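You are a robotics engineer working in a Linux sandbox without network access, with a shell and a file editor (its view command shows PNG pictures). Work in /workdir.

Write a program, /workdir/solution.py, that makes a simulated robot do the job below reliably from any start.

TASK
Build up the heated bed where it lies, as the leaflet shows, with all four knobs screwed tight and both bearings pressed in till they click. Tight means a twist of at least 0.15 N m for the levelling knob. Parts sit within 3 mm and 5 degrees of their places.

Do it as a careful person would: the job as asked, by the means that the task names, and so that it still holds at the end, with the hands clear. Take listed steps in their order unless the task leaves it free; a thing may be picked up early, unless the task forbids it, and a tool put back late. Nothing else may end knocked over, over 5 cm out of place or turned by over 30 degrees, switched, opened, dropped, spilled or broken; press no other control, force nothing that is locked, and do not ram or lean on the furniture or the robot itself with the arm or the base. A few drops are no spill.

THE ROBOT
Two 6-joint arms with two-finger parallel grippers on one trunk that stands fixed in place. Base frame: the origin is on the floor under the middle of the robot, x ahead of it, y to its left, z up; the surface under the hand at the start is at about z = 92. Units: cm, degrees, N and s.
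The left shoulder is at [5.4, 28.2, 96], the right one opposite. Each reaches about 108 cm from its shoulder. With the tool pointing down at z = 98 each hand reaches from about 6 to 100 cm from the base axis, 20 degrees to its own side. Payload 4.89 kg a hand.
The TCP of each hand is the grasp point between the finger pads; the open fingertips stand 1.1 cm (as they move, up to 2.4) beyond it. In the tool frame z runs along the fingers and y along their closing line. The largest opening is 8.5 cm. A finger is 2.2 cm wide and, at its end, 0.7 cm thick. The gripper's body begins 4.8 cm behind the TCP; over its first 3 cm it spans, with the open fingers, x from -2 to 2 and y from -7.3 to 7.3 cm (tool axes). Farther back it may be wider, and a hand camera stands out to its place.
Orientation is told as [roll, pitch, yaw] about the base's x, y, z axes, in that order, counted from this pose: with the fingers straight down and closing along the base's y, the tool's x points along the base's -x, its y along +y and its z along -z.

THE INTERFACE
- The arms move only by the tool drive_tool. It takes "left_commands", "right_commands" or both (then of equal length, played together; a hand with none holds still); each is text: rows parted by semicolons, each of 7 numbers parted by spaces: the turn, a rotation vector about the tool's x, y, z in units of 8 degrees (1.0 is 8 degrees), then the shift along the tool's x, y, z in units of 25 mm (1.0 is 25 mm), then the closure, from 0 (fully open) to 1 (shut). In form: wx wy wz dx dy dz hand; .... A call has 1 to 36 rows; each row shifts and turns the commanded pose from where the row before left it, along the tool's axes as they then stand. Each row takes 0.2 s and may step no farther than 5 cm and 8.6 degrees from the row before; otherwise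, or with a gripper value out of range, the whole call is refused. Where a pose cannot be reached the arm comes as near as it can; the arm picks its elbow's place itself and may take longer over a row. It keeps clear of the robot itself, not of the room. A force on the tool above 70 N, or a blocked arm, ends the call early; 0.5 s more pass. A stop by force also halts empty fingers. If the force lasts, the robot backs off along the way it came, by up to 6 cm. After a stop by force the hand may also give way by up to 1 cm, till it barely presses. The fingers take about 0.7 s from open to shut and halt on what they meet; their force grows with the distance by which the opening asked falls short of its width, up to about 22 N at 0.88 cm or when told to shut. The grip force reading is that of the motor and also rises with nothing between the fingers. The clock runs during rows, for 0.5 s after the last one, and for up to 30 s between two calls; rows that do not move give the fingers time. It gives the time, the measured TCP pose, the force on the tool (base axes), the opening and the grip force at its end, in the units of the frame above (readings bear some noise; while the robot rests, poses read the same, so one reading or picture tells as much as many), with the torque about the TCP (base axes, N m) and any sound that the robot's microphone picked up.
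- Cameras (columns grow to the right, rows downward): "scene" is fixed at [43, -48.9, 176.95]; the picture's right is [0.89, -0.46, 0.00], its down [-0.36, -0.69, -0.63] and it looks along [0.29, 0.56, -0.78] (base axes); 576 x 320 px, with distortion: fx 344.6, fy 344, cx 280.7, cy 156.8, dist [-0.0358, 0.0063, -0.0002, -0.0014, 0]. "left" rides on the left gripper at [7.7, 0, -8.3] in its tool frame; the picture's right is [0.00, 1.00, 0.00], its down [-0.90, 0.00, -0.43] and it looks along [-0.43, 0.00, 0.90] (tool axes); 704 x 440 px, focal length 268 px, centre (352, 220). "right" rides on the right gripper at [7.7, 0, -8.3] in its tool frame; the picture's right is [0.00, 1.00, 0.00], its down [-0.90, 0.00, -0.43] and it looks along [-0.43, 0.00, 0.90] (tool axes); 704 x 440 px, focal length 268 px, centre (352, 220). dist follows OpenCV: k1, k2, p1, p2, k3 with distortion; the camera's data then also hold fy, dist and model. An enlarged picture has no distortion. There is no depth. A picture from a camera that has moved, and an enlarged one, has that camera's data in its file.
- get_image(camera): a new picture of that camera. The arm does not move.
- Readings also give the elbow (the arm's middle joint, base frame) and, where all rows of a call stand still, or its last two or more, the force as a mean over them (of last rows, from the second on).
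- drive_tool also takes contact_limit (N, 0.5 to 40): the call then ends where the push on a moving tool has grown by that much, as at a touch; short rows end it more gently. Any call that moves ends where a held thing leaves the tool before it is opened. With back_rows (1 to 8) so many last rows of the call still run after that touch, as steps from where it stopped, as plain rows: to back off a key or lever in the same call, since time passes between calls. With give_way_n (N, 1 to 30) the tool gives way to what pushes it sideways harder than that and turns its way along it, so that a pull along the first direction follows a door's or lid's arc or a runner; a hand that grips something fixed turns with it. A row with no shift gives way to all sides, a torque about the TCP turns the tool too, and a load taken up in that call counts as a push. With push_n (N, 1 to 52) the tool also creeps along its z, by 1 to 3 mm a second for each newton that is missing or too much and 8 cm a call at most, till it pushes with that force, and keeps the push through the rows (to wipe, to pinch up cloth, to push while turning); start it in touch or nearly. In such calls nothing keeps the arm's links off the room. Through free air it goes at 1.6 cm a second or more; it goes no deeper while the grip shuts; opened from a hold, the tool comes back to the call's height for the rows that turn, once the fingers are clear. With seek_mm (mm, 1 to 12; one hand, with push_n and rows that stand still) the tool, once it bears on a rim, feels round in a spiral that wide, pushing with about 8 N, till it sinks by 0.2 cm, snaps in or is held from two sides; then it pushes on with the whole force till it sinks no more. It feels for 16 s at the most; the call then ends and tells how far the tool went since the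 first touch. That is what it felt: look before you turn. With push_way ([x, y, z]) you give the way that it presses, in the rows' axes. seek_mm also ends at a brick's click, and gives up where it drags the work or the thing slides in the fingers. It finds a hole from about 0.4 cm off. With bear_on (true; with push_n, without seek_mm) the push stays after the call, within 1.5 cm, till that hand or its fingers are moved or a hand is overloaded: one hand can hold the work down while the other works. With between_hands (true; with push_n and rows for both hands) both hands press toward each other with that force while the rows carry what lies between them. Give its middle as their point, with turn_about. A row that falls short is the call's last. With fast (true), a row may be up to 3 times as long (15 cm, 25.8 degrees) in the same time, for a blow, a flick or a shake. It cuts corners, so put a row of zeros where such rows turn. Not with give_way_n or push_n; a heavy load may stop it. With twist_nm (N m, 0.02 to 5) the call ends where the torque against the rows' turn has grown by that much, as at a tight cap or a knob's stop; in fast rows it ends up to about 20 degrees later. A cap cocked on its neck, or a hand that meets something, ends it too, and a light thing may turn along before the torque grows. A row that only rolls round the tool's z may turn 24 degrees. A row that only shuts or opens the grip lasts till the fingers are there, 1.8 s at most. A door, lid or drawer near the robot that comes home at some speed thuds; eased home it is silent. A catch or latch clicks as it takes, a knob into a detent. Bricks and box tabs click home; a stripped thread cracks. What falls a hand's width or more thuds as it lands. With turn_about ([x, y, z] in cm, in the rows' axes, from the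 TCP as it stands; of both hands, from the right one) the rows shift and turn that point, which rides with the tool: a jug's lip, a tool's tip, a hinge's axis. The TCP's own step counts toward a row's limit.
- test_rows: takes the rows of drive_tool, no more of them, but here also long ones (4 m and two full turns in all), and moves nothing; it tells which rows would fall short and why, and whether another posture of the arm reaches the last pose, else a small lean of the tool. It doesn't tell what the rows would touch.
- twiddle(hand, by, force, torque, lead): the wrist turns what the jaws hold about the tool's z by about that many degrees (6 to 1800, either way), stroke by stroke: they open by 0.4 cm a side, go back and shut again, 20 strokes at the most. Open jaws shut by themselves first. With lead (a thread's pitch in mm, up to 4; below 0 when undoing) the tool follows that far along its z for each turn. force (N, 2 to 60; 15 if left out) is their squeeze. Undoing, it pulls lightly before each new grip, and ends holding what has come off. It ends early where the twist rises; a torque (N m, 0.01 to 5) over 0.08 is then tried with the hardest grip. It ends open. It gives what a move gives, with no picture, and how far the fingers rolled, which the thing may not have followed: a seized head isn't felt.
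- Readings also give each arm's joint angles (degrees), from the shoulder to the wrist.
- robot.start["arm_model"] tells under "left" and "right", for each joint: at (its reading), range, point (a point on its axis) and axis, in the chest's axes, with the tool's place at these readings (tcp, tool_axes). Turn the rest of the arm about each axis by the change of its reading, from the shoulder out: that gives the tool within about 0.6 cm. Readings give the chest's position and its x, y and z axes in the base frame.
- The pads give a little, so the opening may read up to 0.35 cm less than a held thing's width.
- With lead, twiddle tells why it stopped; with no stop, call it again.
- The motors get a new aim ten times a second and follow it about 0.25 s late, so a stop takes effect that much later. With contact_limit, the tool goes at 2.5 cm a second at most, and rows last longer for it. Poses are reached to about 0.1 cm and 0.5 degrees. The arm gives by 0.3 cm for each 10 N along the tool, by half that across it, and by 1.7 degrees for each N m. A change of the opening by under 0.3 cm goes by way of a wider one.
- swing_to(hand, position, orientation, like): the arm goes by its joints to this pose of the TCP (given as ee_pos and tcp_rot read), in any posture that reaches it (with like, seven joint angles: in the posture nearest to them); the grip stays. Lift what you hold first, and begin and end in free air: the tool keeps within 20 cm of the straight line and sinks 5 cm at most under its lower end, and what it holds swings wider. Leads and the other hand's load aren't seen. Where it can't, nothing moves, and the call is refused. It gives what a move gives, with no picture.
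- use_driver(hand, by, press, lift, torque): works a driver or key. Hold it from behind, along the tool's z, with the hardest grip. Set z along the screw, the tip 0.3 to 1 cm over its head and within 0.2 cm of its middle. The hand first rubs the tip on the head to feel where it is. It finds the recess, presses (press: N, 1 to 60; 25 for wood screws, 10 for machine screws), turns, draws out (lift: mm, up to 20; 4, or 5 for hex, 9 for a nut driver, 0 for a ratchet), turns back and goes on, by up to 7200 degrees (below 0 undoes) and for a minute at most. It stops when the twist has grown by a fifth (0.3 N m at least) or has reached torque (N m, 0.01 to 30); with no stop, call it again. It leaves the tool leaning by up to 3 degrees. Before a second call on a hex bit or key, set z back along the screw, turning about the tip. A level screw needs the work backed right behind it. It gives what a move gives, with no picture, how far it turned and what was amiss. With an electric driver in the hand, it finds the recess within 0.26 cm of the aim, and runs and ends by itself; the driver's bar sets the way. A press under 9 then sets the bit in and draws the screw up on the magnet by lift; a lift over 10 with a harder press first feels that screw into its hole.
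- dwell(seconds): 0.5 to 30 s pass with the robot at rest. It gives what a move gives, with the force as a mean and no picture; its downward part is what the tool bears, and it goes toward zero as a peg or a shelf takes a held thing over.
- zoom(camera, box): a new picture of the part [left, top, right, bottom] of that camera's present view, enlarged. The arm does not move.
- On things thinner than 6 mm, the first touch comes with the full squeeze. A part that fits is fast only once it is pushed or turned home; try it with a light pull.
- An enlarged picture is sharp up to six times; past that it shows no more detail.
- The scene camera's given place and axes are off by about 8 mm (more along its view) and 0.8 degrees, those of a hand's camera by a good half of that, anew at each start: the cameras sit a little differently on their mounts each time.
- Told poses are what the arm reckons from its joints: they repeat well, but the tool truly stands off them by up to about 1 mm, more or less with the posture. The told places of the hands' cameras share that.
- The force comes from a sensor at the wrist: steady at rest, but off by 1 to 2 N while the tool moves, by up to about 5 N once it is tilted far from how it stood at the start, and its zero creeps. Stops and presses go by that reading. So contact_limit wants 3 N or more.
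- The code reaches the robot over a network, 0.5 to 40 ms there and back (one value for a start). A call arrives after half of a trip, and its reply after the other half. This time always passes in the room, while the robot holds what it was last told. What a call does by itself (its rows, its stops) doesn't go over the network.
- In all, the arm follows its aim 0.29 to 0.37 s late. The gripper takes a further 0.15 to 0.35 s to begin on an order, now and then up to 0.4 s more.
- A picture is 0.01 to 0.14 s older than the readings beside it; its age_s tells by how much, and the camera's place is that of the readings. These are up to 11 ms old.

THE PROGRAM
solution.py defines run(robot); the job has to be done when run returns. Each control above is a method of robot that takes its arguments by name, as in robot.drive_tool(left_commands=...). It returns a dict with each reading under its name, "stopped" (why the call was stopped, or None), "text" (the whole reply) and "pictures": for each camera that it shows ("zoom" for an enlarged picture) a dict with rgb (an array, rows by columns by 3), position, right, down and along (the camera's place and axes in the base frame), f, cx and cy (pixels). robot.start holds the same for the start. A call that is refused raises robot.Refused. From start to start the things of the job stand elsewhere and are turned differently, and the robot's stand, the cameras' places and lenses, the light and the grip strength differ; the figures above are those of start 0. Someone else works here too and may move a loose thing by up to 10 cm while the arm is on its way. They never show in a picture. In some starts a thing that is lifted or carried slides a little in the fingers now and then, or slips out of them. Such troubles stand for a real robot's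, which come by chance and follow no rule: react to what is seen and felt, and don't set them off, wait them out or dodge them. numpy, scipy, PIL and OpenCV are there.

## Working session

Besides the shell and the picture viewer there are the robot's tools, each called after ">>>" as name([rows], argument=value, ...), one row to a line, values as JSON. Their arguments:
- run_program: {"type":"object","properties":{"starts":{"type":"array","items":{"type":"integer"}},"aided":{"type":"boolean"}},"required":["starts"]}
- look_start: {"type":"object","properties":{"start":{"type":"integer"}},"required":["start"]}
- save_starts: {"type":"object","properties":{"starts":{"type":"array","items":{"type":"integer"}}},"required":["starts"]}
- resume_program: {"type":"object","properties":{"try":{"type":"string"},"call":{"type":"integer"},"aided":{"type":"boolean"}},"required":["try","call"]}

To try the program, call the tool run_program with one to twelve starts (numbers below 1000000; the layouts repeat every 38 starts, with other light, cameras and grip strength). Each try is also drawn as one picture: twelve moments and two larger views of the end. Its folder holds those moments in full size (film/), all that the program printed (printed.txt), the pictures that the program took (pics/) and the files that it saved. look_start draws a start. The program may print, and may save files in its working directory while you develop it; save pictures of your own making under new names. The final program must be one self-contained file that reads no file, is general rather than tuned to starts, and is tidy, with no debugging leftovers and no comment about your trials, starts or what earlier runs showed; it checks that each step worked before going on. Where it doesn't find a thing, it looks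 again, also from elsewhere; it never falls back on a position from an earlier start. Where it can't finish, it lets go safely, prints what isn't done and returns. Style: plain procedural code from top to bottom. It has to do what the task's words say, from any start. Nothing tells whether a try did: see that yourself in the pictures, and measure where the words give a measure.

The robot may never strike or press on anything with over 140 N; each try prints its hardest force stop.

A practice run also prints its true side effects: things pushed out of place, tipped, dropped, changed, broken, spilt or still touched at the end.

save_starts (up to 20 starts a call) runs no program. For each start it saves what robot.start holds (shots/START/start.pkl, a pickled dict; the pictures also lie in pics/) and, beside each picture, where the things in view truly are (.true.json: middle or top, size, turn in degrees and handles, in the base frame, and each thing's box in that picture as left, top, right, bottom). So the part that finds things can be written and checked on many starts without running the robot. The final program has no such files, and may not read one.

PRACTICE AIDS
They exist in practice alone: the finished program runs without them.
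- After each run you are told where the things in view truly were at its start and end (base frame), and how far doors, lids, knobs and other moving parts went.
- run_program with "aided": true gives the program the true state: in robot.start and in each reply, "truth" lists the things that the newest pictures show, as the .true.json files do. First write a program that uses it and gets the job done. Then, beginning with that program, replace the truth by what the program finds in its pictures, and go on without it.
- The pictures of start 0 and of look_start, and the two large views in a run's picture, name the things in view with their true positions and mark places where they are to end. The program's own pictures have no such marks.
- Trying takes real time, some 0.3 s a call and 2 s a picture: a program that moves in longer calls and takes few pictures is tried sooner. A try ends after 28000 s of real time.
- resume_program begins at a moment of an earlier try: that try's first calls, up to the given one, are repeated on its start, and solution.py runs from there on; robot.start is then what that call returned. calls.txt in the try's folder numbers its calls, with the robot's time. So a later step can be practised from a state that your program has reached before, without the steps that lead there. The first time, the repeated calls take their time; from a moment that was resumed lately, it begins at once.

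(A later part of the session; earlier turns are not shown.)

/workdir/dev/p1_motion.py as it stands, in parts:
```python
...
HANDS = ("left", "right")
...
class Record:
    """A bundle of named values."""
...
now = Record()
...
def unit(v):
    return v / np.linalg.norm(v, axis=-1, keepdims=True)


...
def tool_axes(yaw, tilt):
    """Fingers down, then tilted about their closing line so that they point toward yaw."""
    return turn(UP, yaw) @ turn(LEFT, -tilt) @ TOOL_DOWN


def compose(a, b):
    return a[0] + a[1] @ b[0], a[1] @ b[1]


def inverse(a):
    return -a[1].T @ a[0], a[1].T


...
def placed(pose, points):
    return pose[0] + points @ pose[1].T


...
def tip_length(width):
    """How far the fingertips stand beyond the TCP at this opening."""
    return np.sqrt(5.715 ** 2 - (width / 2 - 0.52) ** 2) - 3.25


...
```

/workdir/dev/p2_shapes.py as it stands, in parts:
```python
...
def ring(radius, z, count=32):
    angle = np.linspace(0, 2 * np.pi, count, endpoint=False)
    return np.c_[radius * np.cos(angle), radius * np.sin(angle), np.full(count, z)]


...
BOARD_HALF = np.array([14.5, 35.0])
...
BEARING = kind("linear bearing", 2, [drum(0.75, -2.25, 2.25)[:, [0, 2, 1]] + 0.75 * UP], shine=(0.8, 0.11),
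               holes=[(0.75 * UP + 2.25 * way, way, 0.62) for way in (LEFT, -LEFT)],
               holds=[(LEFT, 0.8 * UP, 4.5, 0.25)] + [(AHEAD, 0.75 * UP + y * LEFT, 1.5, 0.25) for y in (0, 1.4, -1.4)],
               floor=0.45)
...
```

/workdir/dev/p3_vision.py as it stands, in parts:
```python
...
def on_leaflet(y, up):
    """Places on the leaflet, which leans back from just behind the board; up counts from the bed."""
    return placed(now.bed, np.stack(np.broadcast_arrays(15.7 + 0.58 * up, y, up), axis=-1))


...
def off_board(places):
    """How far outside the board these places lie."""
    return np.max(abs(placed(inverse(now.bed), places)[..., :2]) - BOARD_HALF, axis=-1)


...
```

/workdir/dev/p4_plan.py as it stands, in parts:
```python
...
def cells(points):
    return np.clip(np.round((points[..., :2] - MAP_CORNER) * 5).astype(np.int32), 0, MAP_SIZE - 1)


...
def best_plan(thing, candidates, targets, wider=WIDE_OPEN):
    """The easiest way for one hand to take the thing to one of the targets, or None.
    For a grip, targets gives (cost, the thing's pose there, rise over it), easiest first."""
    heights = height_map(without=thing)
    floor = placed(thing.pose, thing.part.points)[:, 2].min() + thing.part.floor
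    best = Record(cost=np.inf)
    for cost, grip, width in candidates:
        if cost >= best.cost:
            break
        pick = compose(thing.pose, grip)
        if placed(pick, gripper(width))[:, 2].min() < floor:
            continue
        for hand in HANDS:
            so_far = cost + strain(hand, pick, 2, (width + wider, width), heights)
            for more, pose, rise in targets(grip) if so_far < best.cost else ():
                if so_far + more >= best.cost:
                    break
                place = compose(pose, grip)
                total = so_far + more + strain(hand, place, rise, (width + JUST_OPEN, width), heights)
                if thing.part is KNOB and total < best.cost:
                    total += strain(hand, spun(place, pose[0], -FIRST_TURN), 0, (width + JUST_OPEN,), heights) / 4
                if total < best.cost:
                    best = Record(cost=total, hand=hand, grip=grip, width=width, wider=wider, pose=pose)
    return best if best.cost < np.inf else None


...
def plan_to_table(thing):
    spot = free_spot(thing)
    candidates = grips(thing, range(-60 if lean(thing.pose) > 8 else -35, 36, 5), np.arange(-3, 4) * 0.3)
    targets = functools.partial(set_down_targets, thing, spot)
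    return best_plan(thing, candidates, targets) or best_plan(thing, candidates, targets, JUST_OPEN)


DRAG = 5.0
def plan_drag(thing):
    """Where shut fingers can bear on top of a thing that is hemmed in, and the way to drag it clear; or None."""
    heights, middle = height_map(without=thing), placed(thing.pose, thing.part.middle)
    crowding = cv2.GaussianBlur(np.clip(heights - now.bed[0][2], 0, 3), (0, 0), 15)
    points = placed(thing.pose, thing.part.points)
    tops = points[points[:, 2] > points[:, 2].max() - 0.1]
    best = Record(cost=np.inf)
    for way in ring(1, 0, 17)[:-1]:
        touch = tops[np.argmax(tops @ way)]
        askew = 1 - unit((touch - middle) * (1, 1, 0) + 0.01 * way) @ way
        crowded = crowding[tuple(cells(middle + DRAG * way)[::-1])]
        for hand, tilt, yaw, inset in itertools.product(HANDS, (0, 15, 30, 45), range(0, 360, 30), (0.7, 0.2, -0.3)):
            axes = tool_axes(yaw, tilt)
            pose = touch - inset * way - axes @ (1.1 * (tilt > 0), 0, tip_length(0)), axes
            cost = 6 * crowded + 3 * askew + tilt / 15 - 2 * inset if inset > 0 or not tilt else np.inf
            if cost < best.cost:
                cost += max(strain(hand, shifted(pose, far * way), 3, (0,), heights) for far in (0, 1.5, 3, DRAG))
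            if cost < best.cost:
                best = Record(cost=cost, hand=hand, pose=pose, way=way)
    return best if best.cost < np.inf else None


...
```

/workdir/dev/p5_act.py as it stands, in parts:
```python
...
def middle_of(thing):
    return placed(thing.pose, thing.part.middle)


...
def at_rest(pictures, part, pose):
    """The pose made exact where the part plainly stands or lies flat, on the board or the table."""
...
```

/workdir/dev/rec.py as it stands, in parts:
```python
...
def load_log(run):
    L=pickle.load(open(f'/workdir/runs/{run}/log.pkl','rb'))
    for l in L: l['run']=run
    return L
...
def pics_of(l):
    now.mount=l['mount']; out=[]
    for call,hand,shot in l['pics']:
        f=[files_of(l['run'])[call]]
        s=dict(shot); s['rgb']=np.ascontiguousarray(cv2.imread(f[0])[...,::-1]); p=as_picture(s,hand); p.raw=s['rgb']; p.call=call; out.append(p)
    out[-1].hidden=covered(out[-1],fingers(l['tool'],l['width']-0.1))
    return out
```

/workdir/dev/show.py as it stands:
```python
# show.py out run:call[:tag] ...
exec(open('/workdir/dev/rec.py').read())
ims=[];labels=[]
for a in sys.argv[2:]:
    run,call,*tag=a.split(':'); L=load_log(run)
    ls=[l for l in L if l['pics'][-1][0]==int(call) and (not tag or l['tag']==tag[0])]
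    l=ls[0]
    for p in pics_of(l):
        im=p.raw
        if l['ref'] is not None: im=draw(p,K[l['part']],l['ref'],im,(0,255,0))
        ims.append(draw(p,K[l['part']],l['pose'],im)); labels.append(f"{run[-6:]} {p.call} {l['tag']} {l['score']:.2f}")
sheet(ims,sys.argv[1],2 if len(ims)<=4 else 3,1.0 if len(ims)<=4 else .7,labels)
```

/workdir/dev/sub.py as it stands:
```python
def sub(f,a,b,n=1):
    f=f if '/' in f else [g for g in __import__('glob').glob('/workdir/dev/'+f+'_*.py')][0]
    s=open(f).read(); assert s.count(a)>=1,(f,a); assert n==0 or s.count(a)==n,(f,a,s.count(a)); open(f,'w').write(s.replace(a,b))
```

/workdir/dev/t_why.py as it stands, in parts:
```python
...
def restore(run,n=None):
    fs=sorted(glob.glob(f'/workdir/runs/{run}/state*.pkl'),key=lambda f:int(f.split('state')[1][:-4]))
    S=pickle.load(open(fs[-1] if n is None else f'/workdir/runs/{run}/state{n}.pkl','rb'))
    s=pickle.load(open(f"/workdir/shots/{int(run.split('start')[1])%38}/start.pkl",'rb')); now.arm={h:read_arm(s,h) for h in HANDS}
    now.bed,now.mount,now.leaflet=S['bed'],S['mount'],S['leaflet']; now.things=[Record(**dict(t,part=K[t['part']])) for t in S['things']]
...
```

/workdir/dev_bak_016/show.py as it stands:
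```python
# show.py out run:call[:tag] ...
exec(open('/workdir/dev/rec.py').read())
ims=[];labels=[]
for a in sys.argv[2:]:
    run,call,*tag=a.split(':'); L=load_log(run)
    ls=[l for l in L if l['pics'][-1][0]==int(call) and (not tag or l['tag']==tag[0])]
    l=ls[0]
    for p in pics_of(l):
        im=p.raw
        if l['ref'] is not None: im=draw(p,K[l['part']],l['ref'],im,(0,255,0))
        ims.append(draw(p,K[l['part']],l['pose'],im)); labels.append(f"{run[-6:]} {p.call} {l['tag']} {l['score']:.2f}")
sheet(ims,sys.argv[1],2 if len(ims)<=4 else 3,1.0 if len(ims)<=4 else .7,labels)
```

>>> run_program(starts=[6,10,19,32,33,36,0,15,16,26,27,3], aided=true)

```text
start 6: the program ran to its end; ended at 825 s after 478 calls; force stops 0; side effects: none; picture: runs/017_start6/film.png
truly, at the start (base frame, cm): cable bracket middle [65.5, -15.5, 93.7], turned -109.0 degrees; short spacer middle [80.3, -23.4, 93.6], turned 175.0 degrees; long spacer middle [91.4, -22.6, 93.8], turned 160.0 degrees; long spacer middle [84.3, -14.1, 93.8], turned 18.0 degrees; long spacer middle [76.0, -21.2, 93.8], turned -179.0 degrees; carriage plate middle [82.3, 19.0, 93.9], turned -86.0 degrees; levelling knob middle [77.1, -27.9, 93.6], turned 46.0 degrees; levelling knob middle [89.1, -34.6, 93.6], turned -114.0 degrees; levelling knob middle [68.1, -23.8, 93.6], turned -12.0 degrees; levelling knob middle [74.4, -39.1, 92.7], turned -77.0 degrees; linear bearing middle [77.2, 31.0, 93.6], turned -90.0 degrees; linear bearing middle [84.2, 31.0, 93.6], turned -90.0 degrees; heated bed middle [79.3, 0.0, 94.5], turned -90.0 degrees; bed kit board middle [79.3, 0.0, 92.6], turned -90.0 degrees
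truly, at the end (base frame, cm): short spacer middle [84.8, 5.4, 94.3], turned 166.0 degrees; long spacer middle [84.7, -5.5, 94.1], turned 171.0 degrees; long spacer middle [73.7, -5.5, 94.1], turned 19.0 degrees; long spacer middle [73.7, 5.5, 94.1], turned -162.0 degrees; carriage plate middle [79.3, 0.0, 96.0], turned -90.0 degrees; levelling knob middle [73.7, 5.5, 96.5], turned -38.0 degrees; levelling knob middle [84.7, -5.5, 96.5], turned -133.0 degrees; levelling knob middle [73.7, -5.5, 96.5], turned 29.0 degrees; levelling knob middle [84.7, 5.5, 96.5], turned -33.0 degrees; linear bearing middle [82.4, 0.0, 96.1], turned 90.0 degrees; linear bearing middle [76.2, 0.1, 96.1], turned -90.0 degrees
drop carriage [-6.  9.  5.]
   248 c162 TROUBLE the carriage plate is not in the fingers
drop levellin [3. 0. 4.]
   343 c215 TROUBLE the levelling knob is not in the fingers
drag True
drag True
drop levellin [ 4. -3.  4.]
   529 c312 TROUBLE the levelling knob is not in the fingers
drop levellin [ 6. 10.  4.]
   660 c387 TROUBLE the levelling knob is not in the fingers
drop linear b [ 1. -2.  5.]
   730 c426 TROUBLE the linear bearing is not in the fingers
The bed is built up: four knobs tight, both bearings clicked in.
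sim 825 real 1232 calls 478

start 10: the program ran to its end; ended at 1119 s after 765 calls; force stops 0; side effects: none; picture: runs/017_start10/film.png
truly, at the start (base frame, cm): cable bracket middle [72.8, -10.0, 93.7], turned 81.0 degrees; short spacer middle [64.4, -30.4, 92.7], turned -56.0 degrees; long spacer middle [66.9, 17.3, 92.9], turned -1.0 degrees; long spacer middle [73.6, 16.9, 93.8], turned -42.0 degrees; long spacer middle [91.4, -22.7, 93.8], turned -65.0 degrees; carriage plate middle [70.1, 34.0, 93.9], turned -31.0 degrees; levelling knob middle [84.6, -32.5, 92.7], turned -131.0 degrees; levelling knob middle [68.9, -4.3, 93.2], turned 62.0 degrees; levelling knob middle [88.0, -13.6, 93.6], turned -26.0 degrees; levelling knob middle [71.6, -19.9, 93.6], turned 17.0 degrees; linear bearing middle [82.2, 36.0, 93.6], turned -90.0 degrees; linear bearing middle [89.2, 36.0, 93.6], turned -90.0 degrees; heated bed middle [84.3, 5.0, 94.5], turned -90.0 degrees; bed kit board middle [84.3, 5.0, 92.6], turned -90.0 degrees
truly, at the end (base frame, cm): cable bracket middle [91.1, 10.5, 94.0], turned -90.0 degrees; short spacer middle [89.9, 10.5, 94.3], turned -29.0 degrees; long spacer middle [78.9, -0.6, 94.1], turned -61.0 degrees; long spacer middle [78.8, 10.4, 94.1], turned -50.0 degrees; long spacer middle [89.9, -0.6, 94.1], turned -45.0 degrees; carriage plate middle [84.4, 4.9, 96.0], turned -90.0 degrees; levelling knob middle [89.9, -0.5, 96.5], turned -78.0 degrees; levelling knob middle [78.9, -0.5, 96.5], turned 54.0 degrees; levelling knob middle [78.9, 10.5, 96.5], turned -44.0 degrees; levelling knob middle [89.9, 10.5, 96.5], turned -2.0 degrees; linear bearing middle [81.3, 4.9, 96.1], turned -90.0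 degrees; linear bearing middle [87.5, 4.9, 96.1], turned -90.0 degrees
    77 c55 TROUBLE the cable bracket is not in the fingers
drop long spa [-9.  4.  4.]
   234 c145 TROUBLE the long spacer is not in the fingers
drop levellin [ -2. -12.   5.]
   433 c262 TROUBLE the levelling knob is not in the fingers
drop levellin [-6.  6.  5.]
   525 c321 TROUBLE the levelling knob is not in the fingers
drop levellin [  7. -12.   5.]
   593 c361 TROUBLE the levelling knob is not in the fingers
drop linear b [-7. -2.  5.]
   659 c401 TROUBLE the linear bearing is not in the fingers
drag True
drop linear b [-4.  6.  5.]
   959 c650 TROUBLE the linear bearing is not in the fingers
   992 c669 TROUBLE the linear bearing is not in the fingers
  1022 c685 TROUBLE the linear bearing is not in the fingers
The bed is built up: four knobs tight, both bearings clicked in.
sim 1119 real 1940 calls 765

start 19: the program ran to its end; ended at 831 s after 510 calls; force stops 0; side effects: none; picture: runs/017_start19/film.png
truly, at the start (base frame, cm): cable bracket middle [65.6, 17.9, 93.7], turned -52.0 degrees; short spacer middle [60.3, -22.1, 93.6], turned -171.0 degrees; long spacer middle [84.0, -19.3, 93.8], turned -14.0 degrees; long spacer middle [85.5, -13.2, 93.8], turned -136.0 degrees; long spacer middle [61.4, 2.9, 93.8], turned 30.0 degrees; carriage plate middle [77.3, 14.0, 93.9], turned -86.0 degrees; levelling knob middle [55.9, -2.2, 92.7], turned -49.0 degrees; levelling knob middle [94.8, -31.0, 92.7], turned -21.0 degrees; levelling knob middle [84.5, -28.9, 93.6], turned 103.0 degrees; levelling knob middle [87.8, -38.9, 93.6], turned -17.0 degrees; linear bearing middle [72.2, 26.0, 93.6], turned -90.0 degrees; linear bearing middle [79.2, 26.0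, 93.6], turned -90.0 degrees; heated bed middle [74.3, -5.0, 94.5], turned -90.0 degrees; bed kit board middle [74.3, -5.0, 92.6], turned -90.0 degrees
truly, at the end (base frame, cm): cable bracket middle [81.0, 0.5, 94.0], turned -90.0 degrees; short spacer middle [79.9, 0.4, 94.3], turned -128.0 degrees; long spacer middle [68.9, 0.4, 94.1], turned 14.0 degrees; long spacer middle [68.9, -10.5, 94.1], turned -121.0 degrees; long spacer middle [79.9, -10.6, 94.1], turned 13.0 degrees; carriage plate middle [74.5, -5.1, 96.0], turned -90.0 degrees; levelling knob middle [68.9, 0.5, 96.5], turned -81.0 degrees; levelling knob middle [79.9, 0.4, 96.5], turned -96.0 degrees; levelling knob middle [68.9, -10.5, 96.5], turned 85.0 degrees; levelling knob middle [79.9, -10.6, 96.5], turned -34.0 degrees; linear bearing middle [71.4, -5.1, 96.1], turned -90.0 degrees; linear bearing middle [77.6, -5.1, 96.1], turned -89.0 degrees
drop levellin [6. 7. 5.]
   400 c258 TROUBLE the levelling knob is not in the fingers
   493 c307 TROUBLE the levelling knob is not in the fingers
drop linear b [ -5. -12.   4.]
   624 c376 TROUBLE the linear bearing is not in the fingers
drop linear b [-6. -4.  5.]
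   784 c485 TROUBLE the linear bearing is not in the fingers
The bed is built up: four knobs tight, both bearings clicked in.
sim 831 real 1389 calls 510

start 32: the program ran to its end; ended at 753 s after 434 calls; force stops 0; side effects: none; picture: runs/017_start32/film.png
truly, at the start (base frame, cm): cable bracket middle [81.7, 42.1, 92.8], turned -74.0 degrees; short spacer middle [52.6, -4.9, 92.7], turned -52.0 degrees; long spacer middle [58.4, -23.8, 93.8], turned 149.0 degrees; long spacer middle [57.8, 9.7, 93.8], turned 159.0 degrees; long spacer middle [69.2, -25.9, 93.8], turned -118.0 degrees; carriage plate middle [60.4, 23.4, 93.9], turned 18.0 degrees; levelling knob middle [60.9, -30.7, 93.3], turned 101.0 degrees; levelling knob middle [57.1, -17.7, 93.6], turned 29.0 degrees; levelling knob middle [92.5, -21.5, 92.7], turned -174.0 degrees; levelling knob middle [73.6, -25.0, 93.6], turned 171.0 degrees; linear bearing middle [67.2, 36.0, 93.6], turned -90.0 degrees; linear bearing middle [74.2, 36.0, 93.6], turned -90.0 degrees; heated bed middle [69.3, 5.0, 94.5], turned -90.0 degrees; bed kit board middle [69.3, 5.0, 92.6], turned -90.0 degrees
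truly, at the end (base frame, cm): cable bracket middle [75.8, 10.3, 94.0], turned -90.0 degrees; short spacer middle [74.6, 10.4, 94.3], turned -56.0 degrees; long spacer middle [63.7, -0.7, 94.1], turned 166.0 degrees; long spacer middle [63.6, 10.2, 94.1], turned 156.0 degrees; long spacer middle [74.7, -0.7, 94.1], turned -98.0 degrees; carriage plate middle [69.3, 4.8, 96.0], turned 90.0 degrees; levelling knob middle [74.7, 10.3, 96.5], turned -162.0 degrees; levelling knob middle [63.8, -0.8, 96.5], turned -6.0 degrees; levelling knob middle [63.7, 10.2, 96.5], turned 130.0 degrees; levelling knob middle [74.8, -0.7, 96.5], turned -109.0 degrees; linear bearing middle [72.4, 4.8, 96.1], turned -91.0 degrees; linear bearing middle [66.2, 4.8, 96.1], turned -90.0 degrees
drop cable br [6. 4. 4.]
    81 c59 TROUBLE the cable bracket is not in the fingers
drop levellin [1. 9. 4.]
   371 c223 TROUBLE the levelling knob is not in the fingers
drop levellin [-1.  5.  4.]
   441 c264 TROUBLE the levelling knob is not in the fingers
drop linear b [ 3. -1.  5.]
   616 c364 TROUBLE the linear bearing is not in the fingers
drop linear b [ 6. -9.  5.]
   666 c390 TROUBLE the linear bearing is not in the fingers
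The bed is built up: four knobs tight, both bearings clicked in.
sim 753 real 1181 calls 434

start 33: the program ran to its end; ended at 779 s after 453 calls; force stops 0; side effects: none; picture: runs/017_start33/film.png
truly, at the start (base frame, cm): cable bracket middle [55.6, 41.0, 93.7], turned -90.0 degrees; short spacer middle [50.8, -2.4, 92.7], turned 36.0 degrees; long spacer middle [69.7, -23.8, 93.8], turned 76.0 degrees; long spacer middle [52.7, -8.8, 92.9], turned -147.0 degrees; long spacer middle [81.6, -18.3, 93.8], turned 161.0 degrees; carriage plate middle [72.3, 29.0, 93.9], turned -86.0 degrees; levelling knob middle [56.2, -3.2, 93.6], turned -151.0 degrees; levelling knob middle [55.8, 14.4, 93.6], turned -71.0 degrees; levelling knob middle [58.7, -17.9, 93.6], turned -127.0 degrees; levelling knob middle [61.0, -23.8, 93.6], turned 143.0 degrees; linear bearing middle [67.2, 41.0, 93.6], turned -90.0 degrees; linear bearing middle [74.2, 41.0, 93.6], turned -90.0 degrees; heated bed middle [69.3, 10.0, 94.5], turned -90.0 degrees; bed kit board middle [69.3, 10.0, 92.6], turned -90.0 degrees
truly, at the end (base frame, cm): cable bracket middle [76.0, 15.5, 94.0], turned -91.0 degrees; short spacer middle [74.8, 15.5, 94.3], turned 140.0 degrees; long spacer middle [63.8, 15.6, 94.1], turned 100.0 degrees; long spacer middle [63.7, 4.5, 94.1], turned -130.0 degrees; long spacer middle [74.7, 4.5, 94.1], turned -173.0 degrees; carriage plate middle [69.2, 10.0, 96.0], turned -91.0 degrees; levelling knob middle [74.8, 15.5, 96.5], turned -173.0 degrees; levelling knob middle [63.8, 15.6, 96.5], turned -111.0 degrees; levelling knob middle [74.7, 4.5, 96.5], turned -146.0 degrees; levelling knob middle [63.7, 4.6, 96.5], turned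 128.0 degrees; linear bearing middle [72.3, 10.0, 96.1], turned -91.0 degrees; linear bearing middle [66.1, 10.1, 96.1], turned -91.0 degrees
drop cable br [15.  8.  7.]
    80 c58 TROUBLE the cable bracket is not in the fingers
drop short sp [-3. 11.  4.]
   169 c108 TROUBLE the short spacer is not in the fingers
drop levellin [4. 4. 4.]
   489 c290 TROUBLE the levelling knob is not in the fingers
drop linear b [1. 9. 5.]
   678 c394 TROUBLE the linear bearing is not in the fingers
drop linear b [6. 9. 5.]
   737 c429 TROUBLE the linear bearing is not in the fingers
The bed is built up: four knobs tight, both bearings clicked in.
sim 779 real 1452 calls 453

start 36: the program ran to its end; ended at 765 s after 454 calls; force stops 0; side effects: none; picture: runs/017_start36/film.png
truly, at the start (base frame, cm): cable bracket middle [58.3, 37.0, 93.7], turned -121.0 degrees; short spacer middle [59.0, 12.1, 93.6], turned 133.0 degrees; long spacer middle [71.8, -19.7, 93.8], turned -109.0 degrees; long spacer middle [81.2, 0.7, 93.8], turned -34.0 degrees; long spacer middle [53.2, -13.2, 92.9], turned 112.0 degrees; carriage plate middle [74.9, 26.8, 93.9], turned 80.0 degrees; levelling knob middle [94.6, -17.0, 92.7], turned -33.0 degrees; levelling knob middle [68.8, -5.0, 93.6], turned -2.0 degrees; levelling knob middle [57.5, -3.0, 93.6], turned -175.0 degrees; levelling knob middle [51.2, -3.4, 92.7], turned -167.0 degrees; linear bearing middle [67.2, 41.0, 93.6], turned -90.0 degrees; linear bearing middle [74.2, 41.0, 93.6], turned -90.0 degrees; heated bed middle [69.3, 10.0, 94.5], turned -90.0 degrees; bed kit board middle [69.3, 10.0, 92.6], turned -90.0 degrees
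truly, at the end (base frame, cm): cable bracket middle [75.9, 15.5, 94.0], turned -91.0 degrees; short spacer middle [74.7, 15.5, 94.3], turned 127.0 degrees; long spacer middle [74.7, 4.4, 94.1], turned -122.0 degrees; long spacer middle [63.7, 15.5, 94.1], turned -24.0 degrees; long spacer middle [63.7, 4.5, 94.1], turned 148.0 degrees; carriage plate middle [69.2, 9.9, 96.0], turned 90.0 degrees; levelling knob middle [74.7, 4.4, 96.5], turned -108.0 degrees; levelling knob middle [74.8, 15.4, 96.5], turned -35.0 degrees; levelling knob middle [63.8, 15.4, 96.5], turned -145.0 degrees; levelling knob middle [63.7, 4.4, 96.5], turned 159.0 degrees; linear bearing middle [66.1, 9.9, 96.1], turned -90.0 degrees; linear bearing middle [72.3, 9.9, 96.1], turned -90.0 degrees
drop long spa [-2. -9.  4.]
   219 c145 TROUBLE the long spacer is not in the fingers
drop levellin [ 7. -0.  4.]
   346 c218 TROUBLE the levelling knob is not in the fingers
drop levellin [-4. -8.  5.]
   442 c274 TROUBLE the levelling knob is not in the fingers
drop linear b [ 4. 11.  5.]
   581 c359 TROUBLE the linear bearing is not in the fingers
drop linear b [-2. -8.  5.]
   688 c414 TROUBLE the linear bearing is not in the fingers
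The bed is built up: four knobs tight, both bearings clicked in.
sim 765 real 1185 calls 454

start 0: the program ran to its end; ended at 827 s after 490 calls; force stops 0; side effects: none; picture: runs/017_start0/film.png
truly, at the start (base frame, cm): cable bracket middle [68.0, 42.3, 93.7], turned 107.0 degrees; short spacer middle [87.4, -21.7, 93.6], turned 119.0 degrees; long spacer middle [82.2, -2.2, 93.8], turned -17.0 degrees; long spacer middle [78.2, -5.9, 93.8], turned -29.0 degrees; long spacer middle [102.2, -22.0, 92.9], turned -150.0 degrees; carriage plate middle [82.3, 29.0, 93.9], turned -86.0 degrees; levelling knob middle [66.7, 9.7, 93.6], turned -54.0 degrees; levelling knob middle [70.4, -29.1, 92.7], turned 60.0 degrees; levelling knob middle [67.3, -6.6, 93.6], turned -53.0 degrees; levelling knob middle [66.0, 1.8, 93.6], turned -140.0 degrees; linear bearing middle [77.2, 41.0, 93.6], turned -90.0 degrees; linear bearing middle [84.2, 41.0, 93.6], turned -90.0 degrees
truly, at the end (base frame, cm): cable bracket middle [85.9, 15.6, 94.0], turned -90.0 degrees; short spacer middle [84.8, 15.6, 94.3], turned 121.0 degrees; long spacer middle [73.9, 4.5, 94.1], turned -12.0 degrees; long spacer middle [73.8, 15.5, 94.1], turned -20.0 degrees; long spacer middle [84.8, 4.6, 94.1], turned -155.0 degrees; carriage plate middle [79.4, 10.1, 96.0], turned -90.0 degrees; levelling knob middle [84.8, 15.6, 96.5], turned -104.0 degrees; levelling knob middle [84.9, 4.6, 96.5], turned -156.0 degrees; levelling knob middle [73.9, 4.5, 96.5], turned -95.0 degrees; levelling knob middle [73.8, 15.5, 96.5], turned -159.0 degrees; linear bearing middle [82.5, 10.1, 96.1], turned -89.0 degrees; linear bearing middle [76.3, 10.1, 96.1], turned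 -90.0 degrees
   290 c177 TROUBLE the carriage plate has moved
drop levellin [6. 3. 4.]
   366 c224 TROUBLE the levelling knob is not in the fingers
drop levellin [-10. -10.   5.]
   540 c328 TROUBLE the levelling knob is not in the fingers
drop levellin [ 6. -2.  4.]
   601 c367 TROUBLE the levelling knob is not in the fingers
drop linear b [ -3. -10.   5.]
   788 c466 TROUBLE the linear bearing is not in the fingers
The bed is built up: four knobs tight, both bearings clicked in.
sim 827 real 1263 calls 490

start 15: the program ran to its end; ended at 1168 s after 683 calls; force stops 0; side effects: none; picture: runs/017_start15/film.png
truly, at the start (base frame, cm): cable bracket middle [96.4, 37.8, 92.8], turned -133.0 degrees; short spacer middle [87.1, 3.9, 93.6], turned -93.0 degrees; long spacer middle [60.4, -31.8, 92.8], turned 176.0 degrees; long spacer middle [60.9, 13.7, 93.8], turned 148.0 degrees; long spacer middle [62.6, -12.7, 93.8], turned -115.0 degrees; carriage plate middle [79.4, 23.7, 93.9], turned 169.0 degrees; levelling knob middle [73.5, -30.5, 93.4], turned -145.0 degrees; levelling knob middle [59.0, 9.2, 93.2], turned 158.0 degrees; levelling knob middle [68.8, -7.2, 93.6], turned 179.0 degrees; levelling knob middle [58.4, -12.1, 92.9], turned -85.0 degrees; linear bearing middle [72.2, 36.0, 93.6], turned -90.0 degrees; linear bearing middle [79.2, 36.0, 93.6], turned -90.0 degrees; heated bed middle [74.3, 5.0, 94.5], turned -90.0 degrees; bed kit board middle [74.3, 5.0, 92.6], turned -90.0 degrees
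truly, at the end (base frame, cm): cable bracket middle [81.1, 10.6, 94.0], turned -91.0 degrees; short spacer middle [79.9, 10.6, 94.3], turned -79.0 degrees; long spacer middle [79.9, -0.4, 94.1], turned -36.0 degrees; long spacer middle [68.8, 10.5, 94.1], turned 145.0 degrees; long spacer middle [68.9, -0.4, 94.1], turned -105.0 degrees; carriage plate middle [74.4, 5.0, 96.0], turned 90.0 degrees; levelling knob middle [79.9, -0.5, 96.5], turned -71.0 degrees; levelling knob middle [79.9, 10.5, 96.5], turned 127.0 degrees; levelling knob middle [68.9, -0.5, 96.5], turned -48.0 degrees; levelling knob middle [68.9, 10.5, 96.5], turned -74.0 degrees; linear bearing middle [77.5, 5.0, 96.1], turned -90.0 degrees; linear bearing middle [71.3, 5.0, 96.1], turned -90.0 degrees
drop cable br [ 9. -1.  4.]
   142 c111 TROUBLE the cable bracket is not in the fingers
drop long spa [3. 3. 4.]
   367 c239 TROUBLE the long spacer is not in the fingers
drop levellin [1. 3. 4.]
   468 c301 TROUBLE the levelling knob is not in the fingers
drag True
drop levellin [12.  9.  5.]
   665 c405 TROUBLE the levelling knob is not in the fingers
drop levellin [ 7. -6.  4.]
   755 c458 TROUBLE the levelling knob is not in the fingers
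   792 c482 TROUBLE the levelling knob does not look seated
drop linear b [-6. 10.  5.]
   995 c590 TROUBLE the linear bearing is not in the fingers
drop linear b [6. 9. 5.]
  1093 c643 TROUBLE the linear bearing is not in the fingers
The bed is built up: four knobs tight, both bearings clicked in.
sim 1168 real 1846 calls 683

start 16: the program ran to its end; ended at 908 s after 628 calls; force stops 0; side effects: none; picture: runs/017_start16/film.png
truly, at the start (base frame, cm): cable bracket middle [61.3, 24.7, 92.8], turned 132.0 degrees; short spacer middle [73.3, -20.5, 93.6], turned 19.0 degrees; long spacer middle [77.7, -34.8, 93.8], turned -107.0 degrees; long spacer middle [60.4, 16.4, 92.9], turned 133.0 degrees; long spacer middle [63.5, -37.6, 92.9], turned 114.0 degrees; carriage plate middle [75.7, 19.8, 93.9], turned -80.0 degrees; levelling knob middle [70.2, -31.1, 93.6], turned 154.0 degrees; levelling knob middle [67.4, -12.0, 93.6], turned 39.0 degrees; levelling knob middle [82.1, -17.2, 93.6], turned 93.0 degrees; levelling knob middle [102.9, -27.5, 92.7], turned -90.0 degrees; linear bearing middle [77.2, 31.0, 93.6], turned -90.0 degrees; linear bearing middle [84.2, 31.0, 93.6], turned -90.0 degrees; heated bed middle [79.3, 0.0, 94.5], turned -90.0 degrees; bed kit board middle [79.3, 0.0, 92.6], turned -90.0 degrees
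truly, at the end (base frame, cm): cable bracket middle [86.0, 5.4, 94.0], turned -91.0 degrees; short spacer middle [84.8, 5.4, 94.3], turned 62.0 degrees; long spacer middle [73.7, 5.5, 94.1], turned -74.0 degrees; long spacer middle [73.7, -5.5, 94.1], turned 113.0 degrees; carriage plate middle [79.3, -0.1, 96.0], turned -90.0 degrees; levelling knob middle [84.7, -5.6, 96.5], turned 128.0 degrees; levelling knob middle [73.7, -5.5, 96.5], turned 11.0 degrees; levelling knob middle [73.8, 5.5, 96.5], turned 69.0 degrees; levelling knob middle [84.8, 5.4, 96.5], turned -143.0 degrees; linear bearing middle [74.0, -0.2, 94.0], turned -93.0 degrees; linear bearing middle [84.2, 31.0, 93.7], turned -90.0 degrees
drop cable br [-6. -4.  4.]
    86 c57 TROUBLE the cable bracket is not in the fingers
drop levellin [-6. -4.  5.]
drop linear b [-5. -0.  4.]
   568 c335 TROUBLE the linear bearing is not in the fingers
drag False
   578 c340 TROUBLE no hand can take the linear bearing as it lies
drag False
   641 c393 TROUBLE no hand can take the linear bearing as it lies
drag False
   702 c446 TROUBLE no hand can take the linear bearing as it lies
drag False
   761 c499 TROUBLE no hand can take the linear bearing as it lies
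drag False
   785 c516 TROUBLE no hand can take the linear bearing as it lies
drag False
   849 c573 TROUBLE no hand can take the linear bearing as it lies
drag False
   898 c626 TROUBLE no hand can take the linear bearing as it lies
Stopped: no hand can take the linear bearing as it lies. Not fitted: linear bearing, linear bearing.
sim 908 real 1824 calls 628

start 26: the program ran to its end; ended at 742 s after 436 calls; force stops 0; side effects: none; picture: runs/017_start26/film.png
truly, at the start (base frame, cm): cable bracket middle [71.9, 38.8, 92.8], turned -61.0 degrees; short spacer middle [68.8, -6.5, 93.6], turned -152.0 degrees; long spacer middle [85.0, -19.0, 93.8], turned 61.0 degrees; long spacer middle [101.5, -25.0, 92.9], turned -48.0 degrees; long spacer middle [62.8, -8.5, 92.9], turned -99.0 degrees; carriage plate middle [72.0, 17.6, 93.9], turned -98.0 degrees; levelling knob middle [80.8, -18.6, 93.6], turned 83.0 degrees; levelling knob middle [66.0, -21.7, 93.6], turned 79.0 degrees; levelling knob middle [65.9, 1.7, 93.6], turned -10.0 degrees; levelling knob middle [86.9, -42.6, 92.9], turned 112.0 degrees; linear bearing middle [77.2, 31.0, 93.6], turned -90.0 degrees; linear bearing middle [84.2, 31.0, 93.6], turned -90.0 degrees; heated bed middle [79.3, 0.0, 94.5], turned -90.0 degrees; bed kit board middle [79.3, 0.0, 92.6], turned -90.0 degrees
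truly, at the end (base frame, cm): cable bracket middle [86.0, 5.7, 94.0], turned -90.0 degrees; short spacer middle [84.9, 5.7, 94.3], turned -130.0 degrees; long spacer middle [73.8, 5.6, 94.1], turned 86.0 degrees; long spacer middle [84.8, -5.4, 94.1], turned -90.0 degrees; long spacer middle [73.8, -5.4, 94.1], turned -97.0 degrees; carriage plate middle [79.3, 0.2, 96.0], turned -90.0 degrees; levelling knob middle [73.8, 5.6, 96.5], turned 53.0 degrees; levelling knob middle [84.8, -5.4, 96.5], turned 49.0 degrees; levelling knob middle [73.8, -5.4, 96.5], turned -37.0 degrees; levelling knob middle [84.8, 5.6, 96.5], turned 129.0 degrees; linear bearing middle [82.4, 0.2, 96.1], turned -90.0 degrees; linear bearing middle [76.2, 0.2, 96.1], turned -90.0 degrees
drop cable br [ 4. -2.  4.]
    77 c55 TROUBLE the cable bracket is not in the fingers
drop carriage [0. 4. 5.]
   327 c201 TROUBLE the carriage plate is not in the fingers
drop levellin [-9. -9.  5.]
   414 c253 TROUBLE the levelling knob is not in the fingers
drop linear b [5. 2. 5.]
   596 c356 TROUBLE the linear bearing is not in the fingers
   694 c408 TROUBLE the linear bearing is not in the fingers
The bed is built up: four knobs tight, both bearings clicked in.
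sim 742 real 1224 calls 436

start 27: the program ran to its end; ended at 679 s after 420 calls; force stops 0; side effects: none; picture: runs/017_start27/film.png
truly, at the start (base frame, cm): cable bracket middle [75.2, -12.9, 93.7], turned 15.0 degrees; short spacer middle [77.3, -37.4, 92.7], turned 18.0 degrees; long spacer middle [69.1, -36.6, 92.8], turned 174.0 degrees; long spacer middle [79.6, -14.4, 93.8], turned -34.0 degrees; long spacer middle [66.0, -24.0, 93.8], turned -75.0 degrees; carriage plate middle [77.3, 19.0, 93.9], turned -86.0 degrees; levelling knob middle [62.6, -11.9, 93.6], turned 119.0 degrees; levelling knob middle [77.2, -28.7, 93.6], turned -167.0 degrees; levelling knob middle [60.2, 1.0, 93.6], turned 25.0 degrees; levelling knob middle [82.5, -34.7, 93.6], turned 88.0 degrees; linear bearing middle [72.2, 31.0, 93.6], turned -90.0 degrees; linear bearing middle [79.2, 31.0, 93.6], turned -90.0 degrees; heated bed middle [74.3, 0.0, 94.5], turned -90.0 degrees; bed kit board middle [74.3, 0.0, 92.6], turned -90.0 degrees
truly, at the end (base frame, cm): cable bracket middle [80.9, 5.5, 94.0], turned -89.0 degrees; short spacer middle [79.7, 5.5, 94.3], turned 97.0 degrees; long spacer middle [68.9, -5.6, 94.1], turned 125.0 degrees; long spacer middle [79.8, -5.5, 94.1], turned -30.0 degrees; long spacer middle [68.8, 5.4, 94.1], turned -53.0 degrees; carriage plate middle [74.4, 0.0, 96.0], turned -90.0 degrees; levelling knob middle [68.8, 5.4, 96.5], turned 92.0 degrees; levelling knob middle [79.8, -5.5, 96.5], turned 175.0 degrees; levelling knob middle [68.8, -5.6, 96.5], turned -18.0 degrees; levelling knob middle [79.8, 5.5, 96.5], turned 73.0 degrees; linear bearing middle [77.5, 0.0, 96.1], turned -90.0 degrees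; linear bearing middle [71.3, 0.0, 96.1], turned 90.0 degrees
drop linear b [8. 5. 5.]
   464 c293 TROUBLE the linear bearing is not in the fingers
drop linear b [-5.  5.  5.]
   571 c362 TROUBLE the linear bearing is not in the fingers
drag True
The bed is built up: four knobs tight, both bearings clicked in.
sim 679 real 1046 calls 420

start 3: the program ran to its end; ended at 1118 s after 838 calls; force stops 0; side effects: none; picture: runs/017_start3/film.png
truly, at the start (base frame, cm): cable bracket middle [58.3, 8.3, 92.8], turned 179.0 degrees; short spacer middle [74.7, -11.2, 93.6], turned -34.0 degrees; long spacer middle [87.7, -23.2, 93.8], turned -71.0 degrees; long spacer middle [70.3, -5.3, 93.8], turned 103.0 degrees; long spacer middle [57.9, -12.7, 92.9], turned 125.0 degrees; carriage plate middle [59.7, 30.1, 93.9], turned -133.0 degrees; levelling knob middle [68.5, -19.8, 93.6], turned -67.0 degrees; levelling knob middle [81.1, -3.4, 93.6], turned -58.0 degrees; levelling knob middle [62.8, -9.0, 93.6], turned 7.0 degrees; levelling knob middle [75.0, -20.5, 93.6], turned -40.0 degrees; linear bearing middle [72.2, 41.0, 93.6], turned -90.0 degrees; linear bearing middle [79.2, 41.0, 93.6], turned -90.0 degrees; heated bed middle [74.3, 10.0, 94.5], turned -90.0 degrees; bed kit board middle [74.3, 10.0, 92.6], turned -90.0 degrees
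truly, at the end (base frame, cm): cable bracket middle [81.0, 15.4, 94.0], turned -90.0 degrees; short spacer middle [79.8, 15.5, 94.3], turned -14.0 degrees; long spacer middle [68.8, 15.6, 94.1], turned -42.0 degrees; long spacer middle [79.7, 4.5, 94.1], turned 119.0 degrees; long spacer middle [68.7, 4.5, 94.1], turned 135.0 degrees; carriage plate middle [74.3, 10.0, 96.0], turned -91.0 degrees; levelling knob middle [79.7, 4.5, 96.5], turned -142.0 degrees; levelling knob middle [68.7, 4.5, 96.5], turned -91.0 degrees; levelling knob middle [79.8, 15.5, 96.5], turned -13.0 degrees; levelling knob middle [68.8, 15.5, 96.5], turned -51.0 degrees; linear bearing middle [89.5, 15.1, 93.1], turned -89.0 degrees; linear bearing middle [77.4, 9.9, 96.1], turned -90.0 degrees
drop levellin [1. 0. 4.]
   412 c255 TROUBLE the levelling knob is not in the fingers
drag True
drag True
drop linear b [7. 5. 5.]
drop linear b [8. 5. 5.]
   713 c440 TROUBLE the linear bearing is not in the fingers
drag True
drag False
   808 c512 TROUBLE no hand can take the linear bearing as it lies
drag False
   865 c566 TROUBLE no hand can take the linear bearing as it lies
drag False
   914 c620 TROUBLE no hand can take the linear bearing as it lies
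drag False
   964 c674 TROUBLE no hand can take the linear bearing as it lies
drag False
  1013 c728 TROUBLE no hand can take the linear bearing as it lies
drag False
  1060 c782 TROUBLE no hand can take the linear bearing as it lies
drag False
  1108 c836 TROUBLE no hand can take the linear bearing as it lies
Stopped: no hand can take the linear bearing as it lies. Not fitted: linear bearing.
sim 1118 real 2121 calls 838
```

```bash
cd /workdir; f(){ echo "== $1"; awk -v a=$2 -v b=$3 '{c=substr($2,2)+0} c>=a&&c<=b' runs/017_start$1/log.txt | grep -v "identify.* 0\.[0-5][0-9] " | cut -c1-165; }; f 10 401 700; f 3 440 512; f 15 458 530
```

```text
== 10
   659 c401 INJECTED drop linear bearing bed xy [-7.01 -1.79  4.57]
   659 c401 TROUBLE the linear bearing is not in the fingers
   668 c406    examine linear b 0.83 true [ 0.   -0.06 -0.11] 12 at [77.    3.94 93.89] lean 0.36
   668 c406 drag {'cost': np.float64(0.07205050544592553), 'hand': 'left', 'pose': (array([77.11,  5.62, 97.03]), array([[-0.87,  0.5 ,  0.  ],
   685 c412    bears [ 0.04 -0.09 -0.04] [0.2, 0.5, 1.5]
   688 c413    dragged [-2.96  3.89 -0.12] [1.6, -0.3, -1.0]
   697 c418    examine linear b 0.38 true [21.73 -0.54  0.25] 128 at [75.53  5.96 93.05] lean 9.30
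   702 c420    examine linear b 0.35 true [21.81 -0.6   0.15] 128 at [75.61  5.9  92.95] lean 9.24
   744 c468 survey lin[82 36]0.81
   762 c473    examine linear b 0.77 true [-0.1   0.08  0.04] 11 at [82.1  36.08 93.64] lean 8.30
   762 c473 plan linear bearing direct left 0.03 tilt 0 0
   767 c475    over linear b 0.87 true [-0.07 -0.01  0.05] 11 d [-0.01 -0.02 -0.  ] [ 0.   -0.    0.07]
   774 c480    took linear bearing left w 4.52 off [0.07 0.04 0.01]
   780 c483    held linear b 0.99 true [-0.01  0.    0.07] 12 SHIFT [ 0.   -0.    0.03] d [ 0.01  0.   -0.04] [-0.01  0.12  0.03]
   780 c484    bed carriage 0.87 true [-0.07  0.09  0.05] 0 d [ 0.06 -0.    0.  ] [-0.  -0.   0.1]
   782 c487    HEARD snap
   785 c487    pressed 0.06 snap [2.0, 2.7, 6.1]
   789 c490    seated linear b 0.88 true [-0.03  0.05  0.02] 12 d [ 0.   -0.06  0.08] [0.15 0.01 0.29]
   789 c490 DONE linear bearing
   828 c538 survey 
   872 c586 survey lin[75  6]0.52
   887 c590    examine linear b 0.38 true [-6.28  0.84 -1.48] 12 at [75.02  5.74 94.62] lean 2.89
   891 c592    examine linear b 0.29 true [-6.01  1.15 -1.86] 12 at [75.29  6.05 94.24] lean 0.81
   897 c603    identify linear b 0.67 true [-10.99   1.76  -5.97] 12 at [70.31  6.66 90.13] lean 3.57
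   924 c635 survey lin[84 13]0.55 lin[70  7]0.67 lin[102  26]0.51 lin[54  7]0.91
   941 c639    examine linear b 0.81 true [-0.03 -0.03 -0.08] 128 at [53.77  6.47 92.72] lean 0.89
   941 c639 plan linear bearing direct left 1.20 tilt 10 10
   944 c641    over linear b 0.92 true [-0.04 -0.02 -0.05] 128 d [-0.02  0.02 -0.  ] [ 0.    0.   -0.41]
   951 c646    took linear bearing left w 4.49 off [ 0.04  0.01 -0.04]
   959 c650 INJECTED drop linear bearing bed xy [-3.61  5.89  4.54]
   959 c650 TROUBLE the linear bearing is not in the fingers
   968 c655    examine linear b 0.19 true [-1.46  6.67 -0.18] 12 at [79.84 11.57 95.92] lean 9.82
   972 c658 survey lin[88 12]0.72
   980 c662    examine linear b 0.86 true [ 0.02 -0.01 -0.02] 101 at [88.02 11.79 93.88] lean 0.22
   980 c662 plan linear bearing aside left 10.02 tilt 5 5
   986 c664    over linear b 0.77 true [ 0.05 -0.04 -0.01] 101 d [ 0.03 -0.02  0.  ] [ 0.    0.   -0.41]
   990 c667    took linear bearing left w 1.39 off [-0.02 -0.   -0.07]
   991 c668    stop: stopped in row 4 (left hand): the held thing left the tool; the commanded pose is now the measured one
   992 c669 TROUBLE the linear bearing is not in the fingers
  1001 c674    examine linear b 0.85 true [-0.05 -0.09  0.07] 170 at [87.05 11.41 93.97] lean 1.29
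  1001 c674 plan linear bearing aside left 9.57 tilt 5 5
  1008 c676    over linear b 0.76 true [-0.03 -0.08  0.05] 170 d [ 0.01 -0.   -0.  ] [ 0.    0.   -0.28]
  1014 c681    took linear bearing left w 1.49 off [0.01 0.05 0.01]
  1022 c685 TROUBLE the linear bearing is not in the fingers
  1023 c686    stop: stopped in row 3 (left hand): the held thing left the tool; the commanded pose is now the measured one
  1024 c687    let_go: stopped in row 3 (left hand): the held thing left the tool; the commanded pose is now the measured one
  1031 c691    examine linear b 0.32 true [-0.04 -0.04 -0.1 ] 150 at [63.96  0.26 92.7 ] lean 0.69
== 3
   713 c440 INJECTED drop linear bearing bed xy [7.87 5.3  4.58]
   713 c440 TROUBLE the linear bearing is not in the fingers
   722 c445    examine linear b 0.36 true [ 3.03  5.83 -0.29] 11 at [80.43 15.73 95.81] lean 2.88
   726 c447    examine linear b 0.21 true [ 4.08  5.05 -1.11] 11 at [81.48 14.95 94.99] lean 3.10
   765 c495 survey lin[87 16]0.60
   782 c500    examine linear b 0.78 true [-0.13 -0.12 -0.04] 140 at [89.37 14.98 93.16] lean 1.76
   782 c500 drag {'cost': np.float64(4.060292931742899), 'hand': 'left', 'pose': (array([88.8 , 17.38, 96.3 ]), array([[-1.,  0.,  0.],
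   796 c506    bears [-0.03 -0.   -0.01] [0.6, 0.6, 3.5]
   799 c507    dragged [-4.27  2.59 -0.11] [0.6, 0.9, 1.1]
   808 c512    examine linear b 0.81 true [-0.03 -0.08 -0.03] 147 at [89.47 15.02 93.07] lean 1.19
   808 c512 drag None
   808 c512 TROUBLE no hand can take the linear bearing as it lies
== 15
   755 c458 INJECTED drop levelling knob bed xy [ 7.2  -5.86  4.47]
   755 c458 TROUBLE the levelling knob is not in the fingers
   764 c463    examine levellin 0.49 true [-0.19  0.04 -0.2 ] 180 at [85.41  0.14 93.4 ] lean 93.96
   768 c465    examine levellin 0.82 true [ 0.03  0.02 -0.4 ] 180 at [85.63  0.12 93.2 ] lean 3.40
   768 c465 plan levelling knob direct right 1.68 tilt 10 10
   773 c467    over levellin 0.77 true [ 0.03  0.05 -0.4 ] 180 d [-0.    0.03 -0.  ] [0. 0. 0.]
   779 c471    took levelling knob right w 3.31 off [-0.01 -0.05 -0.04]
   782 c474    held levellin 0.79 true [ 0.03 -0.   -0.34] 180 SHIFT [-0.05  0.02 -0.38] d [-0.02 -0.   -0.04] [-0.    0.45  0.01]
   782 c475    bed heated b 0.88 d [-0.12 -0.03  0.  ] [ 0.    0.   -0.03]
   786 c478    lowered -0.09 [-0.1, -0.7, -0.3]
   792 c482    seated levellin 0.31 true [-0.    0.07  0.57] 180 d [-0.02 -0.03  0.07] [-0.    0.01  0.  ]
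   792 c482 TROUBLE the levelling knob does not look seated
   800 c487    examine levellin 0.75 true [-0.    0.06 -0.  ] 180 at [79.8  -0.44 96.  ] lean 178.72
   800 c487 plan levelling knob aside right 29.95 tilt 20 -60
   810 c489    over levellin 0.80 true [ 0.02  0.04 -0.  ] 180 d [ 0.02 -0.01  0.  ] [0. 0. 0.]
   816 c494    took levelling knob right w 3.31 off [-0.07  0.04 -0.05]
   824 c498    set down [-0.08  0.03  1.07] [-1.6, 2.8, 1.7]
   834 c504    examine levellin 0.84 true [-0.05  0.02  0.08] 90 at [53.25  0.92 93.78] lean 90.31
   834 c504 plan levelling knob aside left 8.73 tilt 30 -60
   847 c507    over levellin 0.85 true [0.   0.02 0.08] 90 d [ 0.05 -0.01  0.  ] [-0. -0.  0.]
   851 c510    took levelling knob left w 3.35 off [-0.01  0.01  0.04]
   860 c514    set down [0.05 0.06 0.07] [-0.5, 0.5, 4.3]
   871 c520    examine levellin 0.91 true [0.11 0.   0.05] 0 at [52.61  0.1  92.75] lean 1.41
   871 c520 plan levelling knob direct right 0.05 tilt 0 0
   880 c523    over levellin 0.87 true [0.09 0.   0.  ] 0 d [-0.02  0.    0.  ] [-0.  0.  0.]
   887 c528    took levelling knob right w 3.31 off [ 0.   -0.05 -0.02]
```

```bash
cd /workdir && python - <<'E'
exec(open('dev/sub.py').read())
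sub('p3','15.7 + 0.58 * up','16 + 0.58 * up')
sub('p3','''    """How far outside the board these places lie."""
    return np.max(abs(placed(inverse(now.bed), places)[..., :2]) - BOARD_HALF, axis=-1)''','''    """How far beside or behind the board these places lie."""
    x, y, _ = np.moveaxis(placed(inverse(now.bed), places), -1, 0)
    return np.maximum(x - BOARD_HALF[0], abs(y) - BOARD_HALF[1])''')
s=open('dev/p4_plan.py').read()
a=s.index('    for way in ring(1, 0, 17)'); b=s.index('            if cost < best.cost:\n                cost += max')
s=s[:a]+'''    for way, share in itertools.product(ring(1, 0, 17)[:-1], (0.75, 1, 0.4, 0)):
        touch = share * tops[np.argmax(tops @ way)] + (1 - share) * tops.mean(axis=0)
        askew = 1 - unit((touch - middle) * (1, 1, 0) + 0.3 * way) @ way
        crowded = crowding[tuple(cells(middle + DRAG * way)[::-1])]
        for hand, (tilt, out), yaw in itertools.product(HANDS, stances, range(0, 360, 30)):
            axes = tool_axes(yaw, tilt)
            pose = touch + out * way - axes @ (1.1 * (tilt > 0), 0, tip_length(0)), axes
            cost = 6 * crowded + 3 * askew + tilt / 15 + 3 * out + abs(share - 0.75)
'''+s[b:]
s=s.replace('''    best = Record(cost=np.inf)
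    for way, share''','''    stances = ((0, 0), (0, 0.4), (0, 0.75), (15, 0), (30, 0), (45, 0))  # the tilt, and how far out the tips stand
    best = Record(cost=np.inf)
    for way, share''')
open('dev/p4_plan.py','w').write(s)
E
python dev/show.py tmp_a.png 017_start15:465 017_start15:482
cat > /tmp/t1.py <<'E'
exec(open('/workdir/dev/t_why.py').read().split("if __name__")[0])
for run,c in (('017_start16',340),('017_start3',512),('017_start3',500),('017_start10',406)):
    sts=sorted(int(f.split('state')[1][:-4]) for f in glob.glob(f'/workdir/runs/{run}/state*.pkl'))
    restore(run,max(s for s in sts if s<c)); now.things=[t for t in now.things if t.fitted]; now.held=None
    l=[l for l in load_log(run) if l['tag']=='examine' and l['pics'][-1][0]==c][0]
    pose=at_rest(pics_of(l),BEARING,l['pose']); th=Record(part=BEARING,pose=pose,score=1,fitted=False,takes=1); now.things.append(th)
    t0=time.time(); pl=plan_to_table(th); t1=time.time(); dr=plan_drag(th)
    print(run,compose(inverse(now.bed),pose)[0],pl and (pl.cost,pl.width,pl.wider,pl.grip[0]),dr and (dr.cost,dr.way,dr.pose[0]-middle_of(th)),t1-t0,time.time()-t1)
E
python /tmp/t1.py
```

```text
017_start16 [-5.277 -0.133  0.057] None (np.float64(3.9662630480951173), array([-0.983,  0.184,  0.   ]), array([-0.737,  0.138,  3.163])) 1.215536117553711 2.8933587074279785
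017_start3 [15.31   5.09  -0.864] None (np.float64(4.962213476541688), array([-0.603,  0.798,  0.   ]), array([-0.68 ,  2.284,  3.141])) 0.8865911960601807 2.3469414710998535
017_start3 [15.21   5.062 -0.786] (np.float64(2.4436461119490107), 4.5, 1.4, array([-0.802, -0.   ,  3.086])) (np.float64(3.9903678260992956), array([-0.603,  0.798,  0.   ]), array([-0.476,  2.004,  3.141])) 0.14659380912780762 1.8524177074432373
017_start10 [-7.261 -1.035 -0.054] None (np.float64(0.9722112899481838), array([-0.983,  0.184,  0.   ]), array([ 0.   , -0.   ,  3.163])) 1.1907544136047363 1.515519380569458
```

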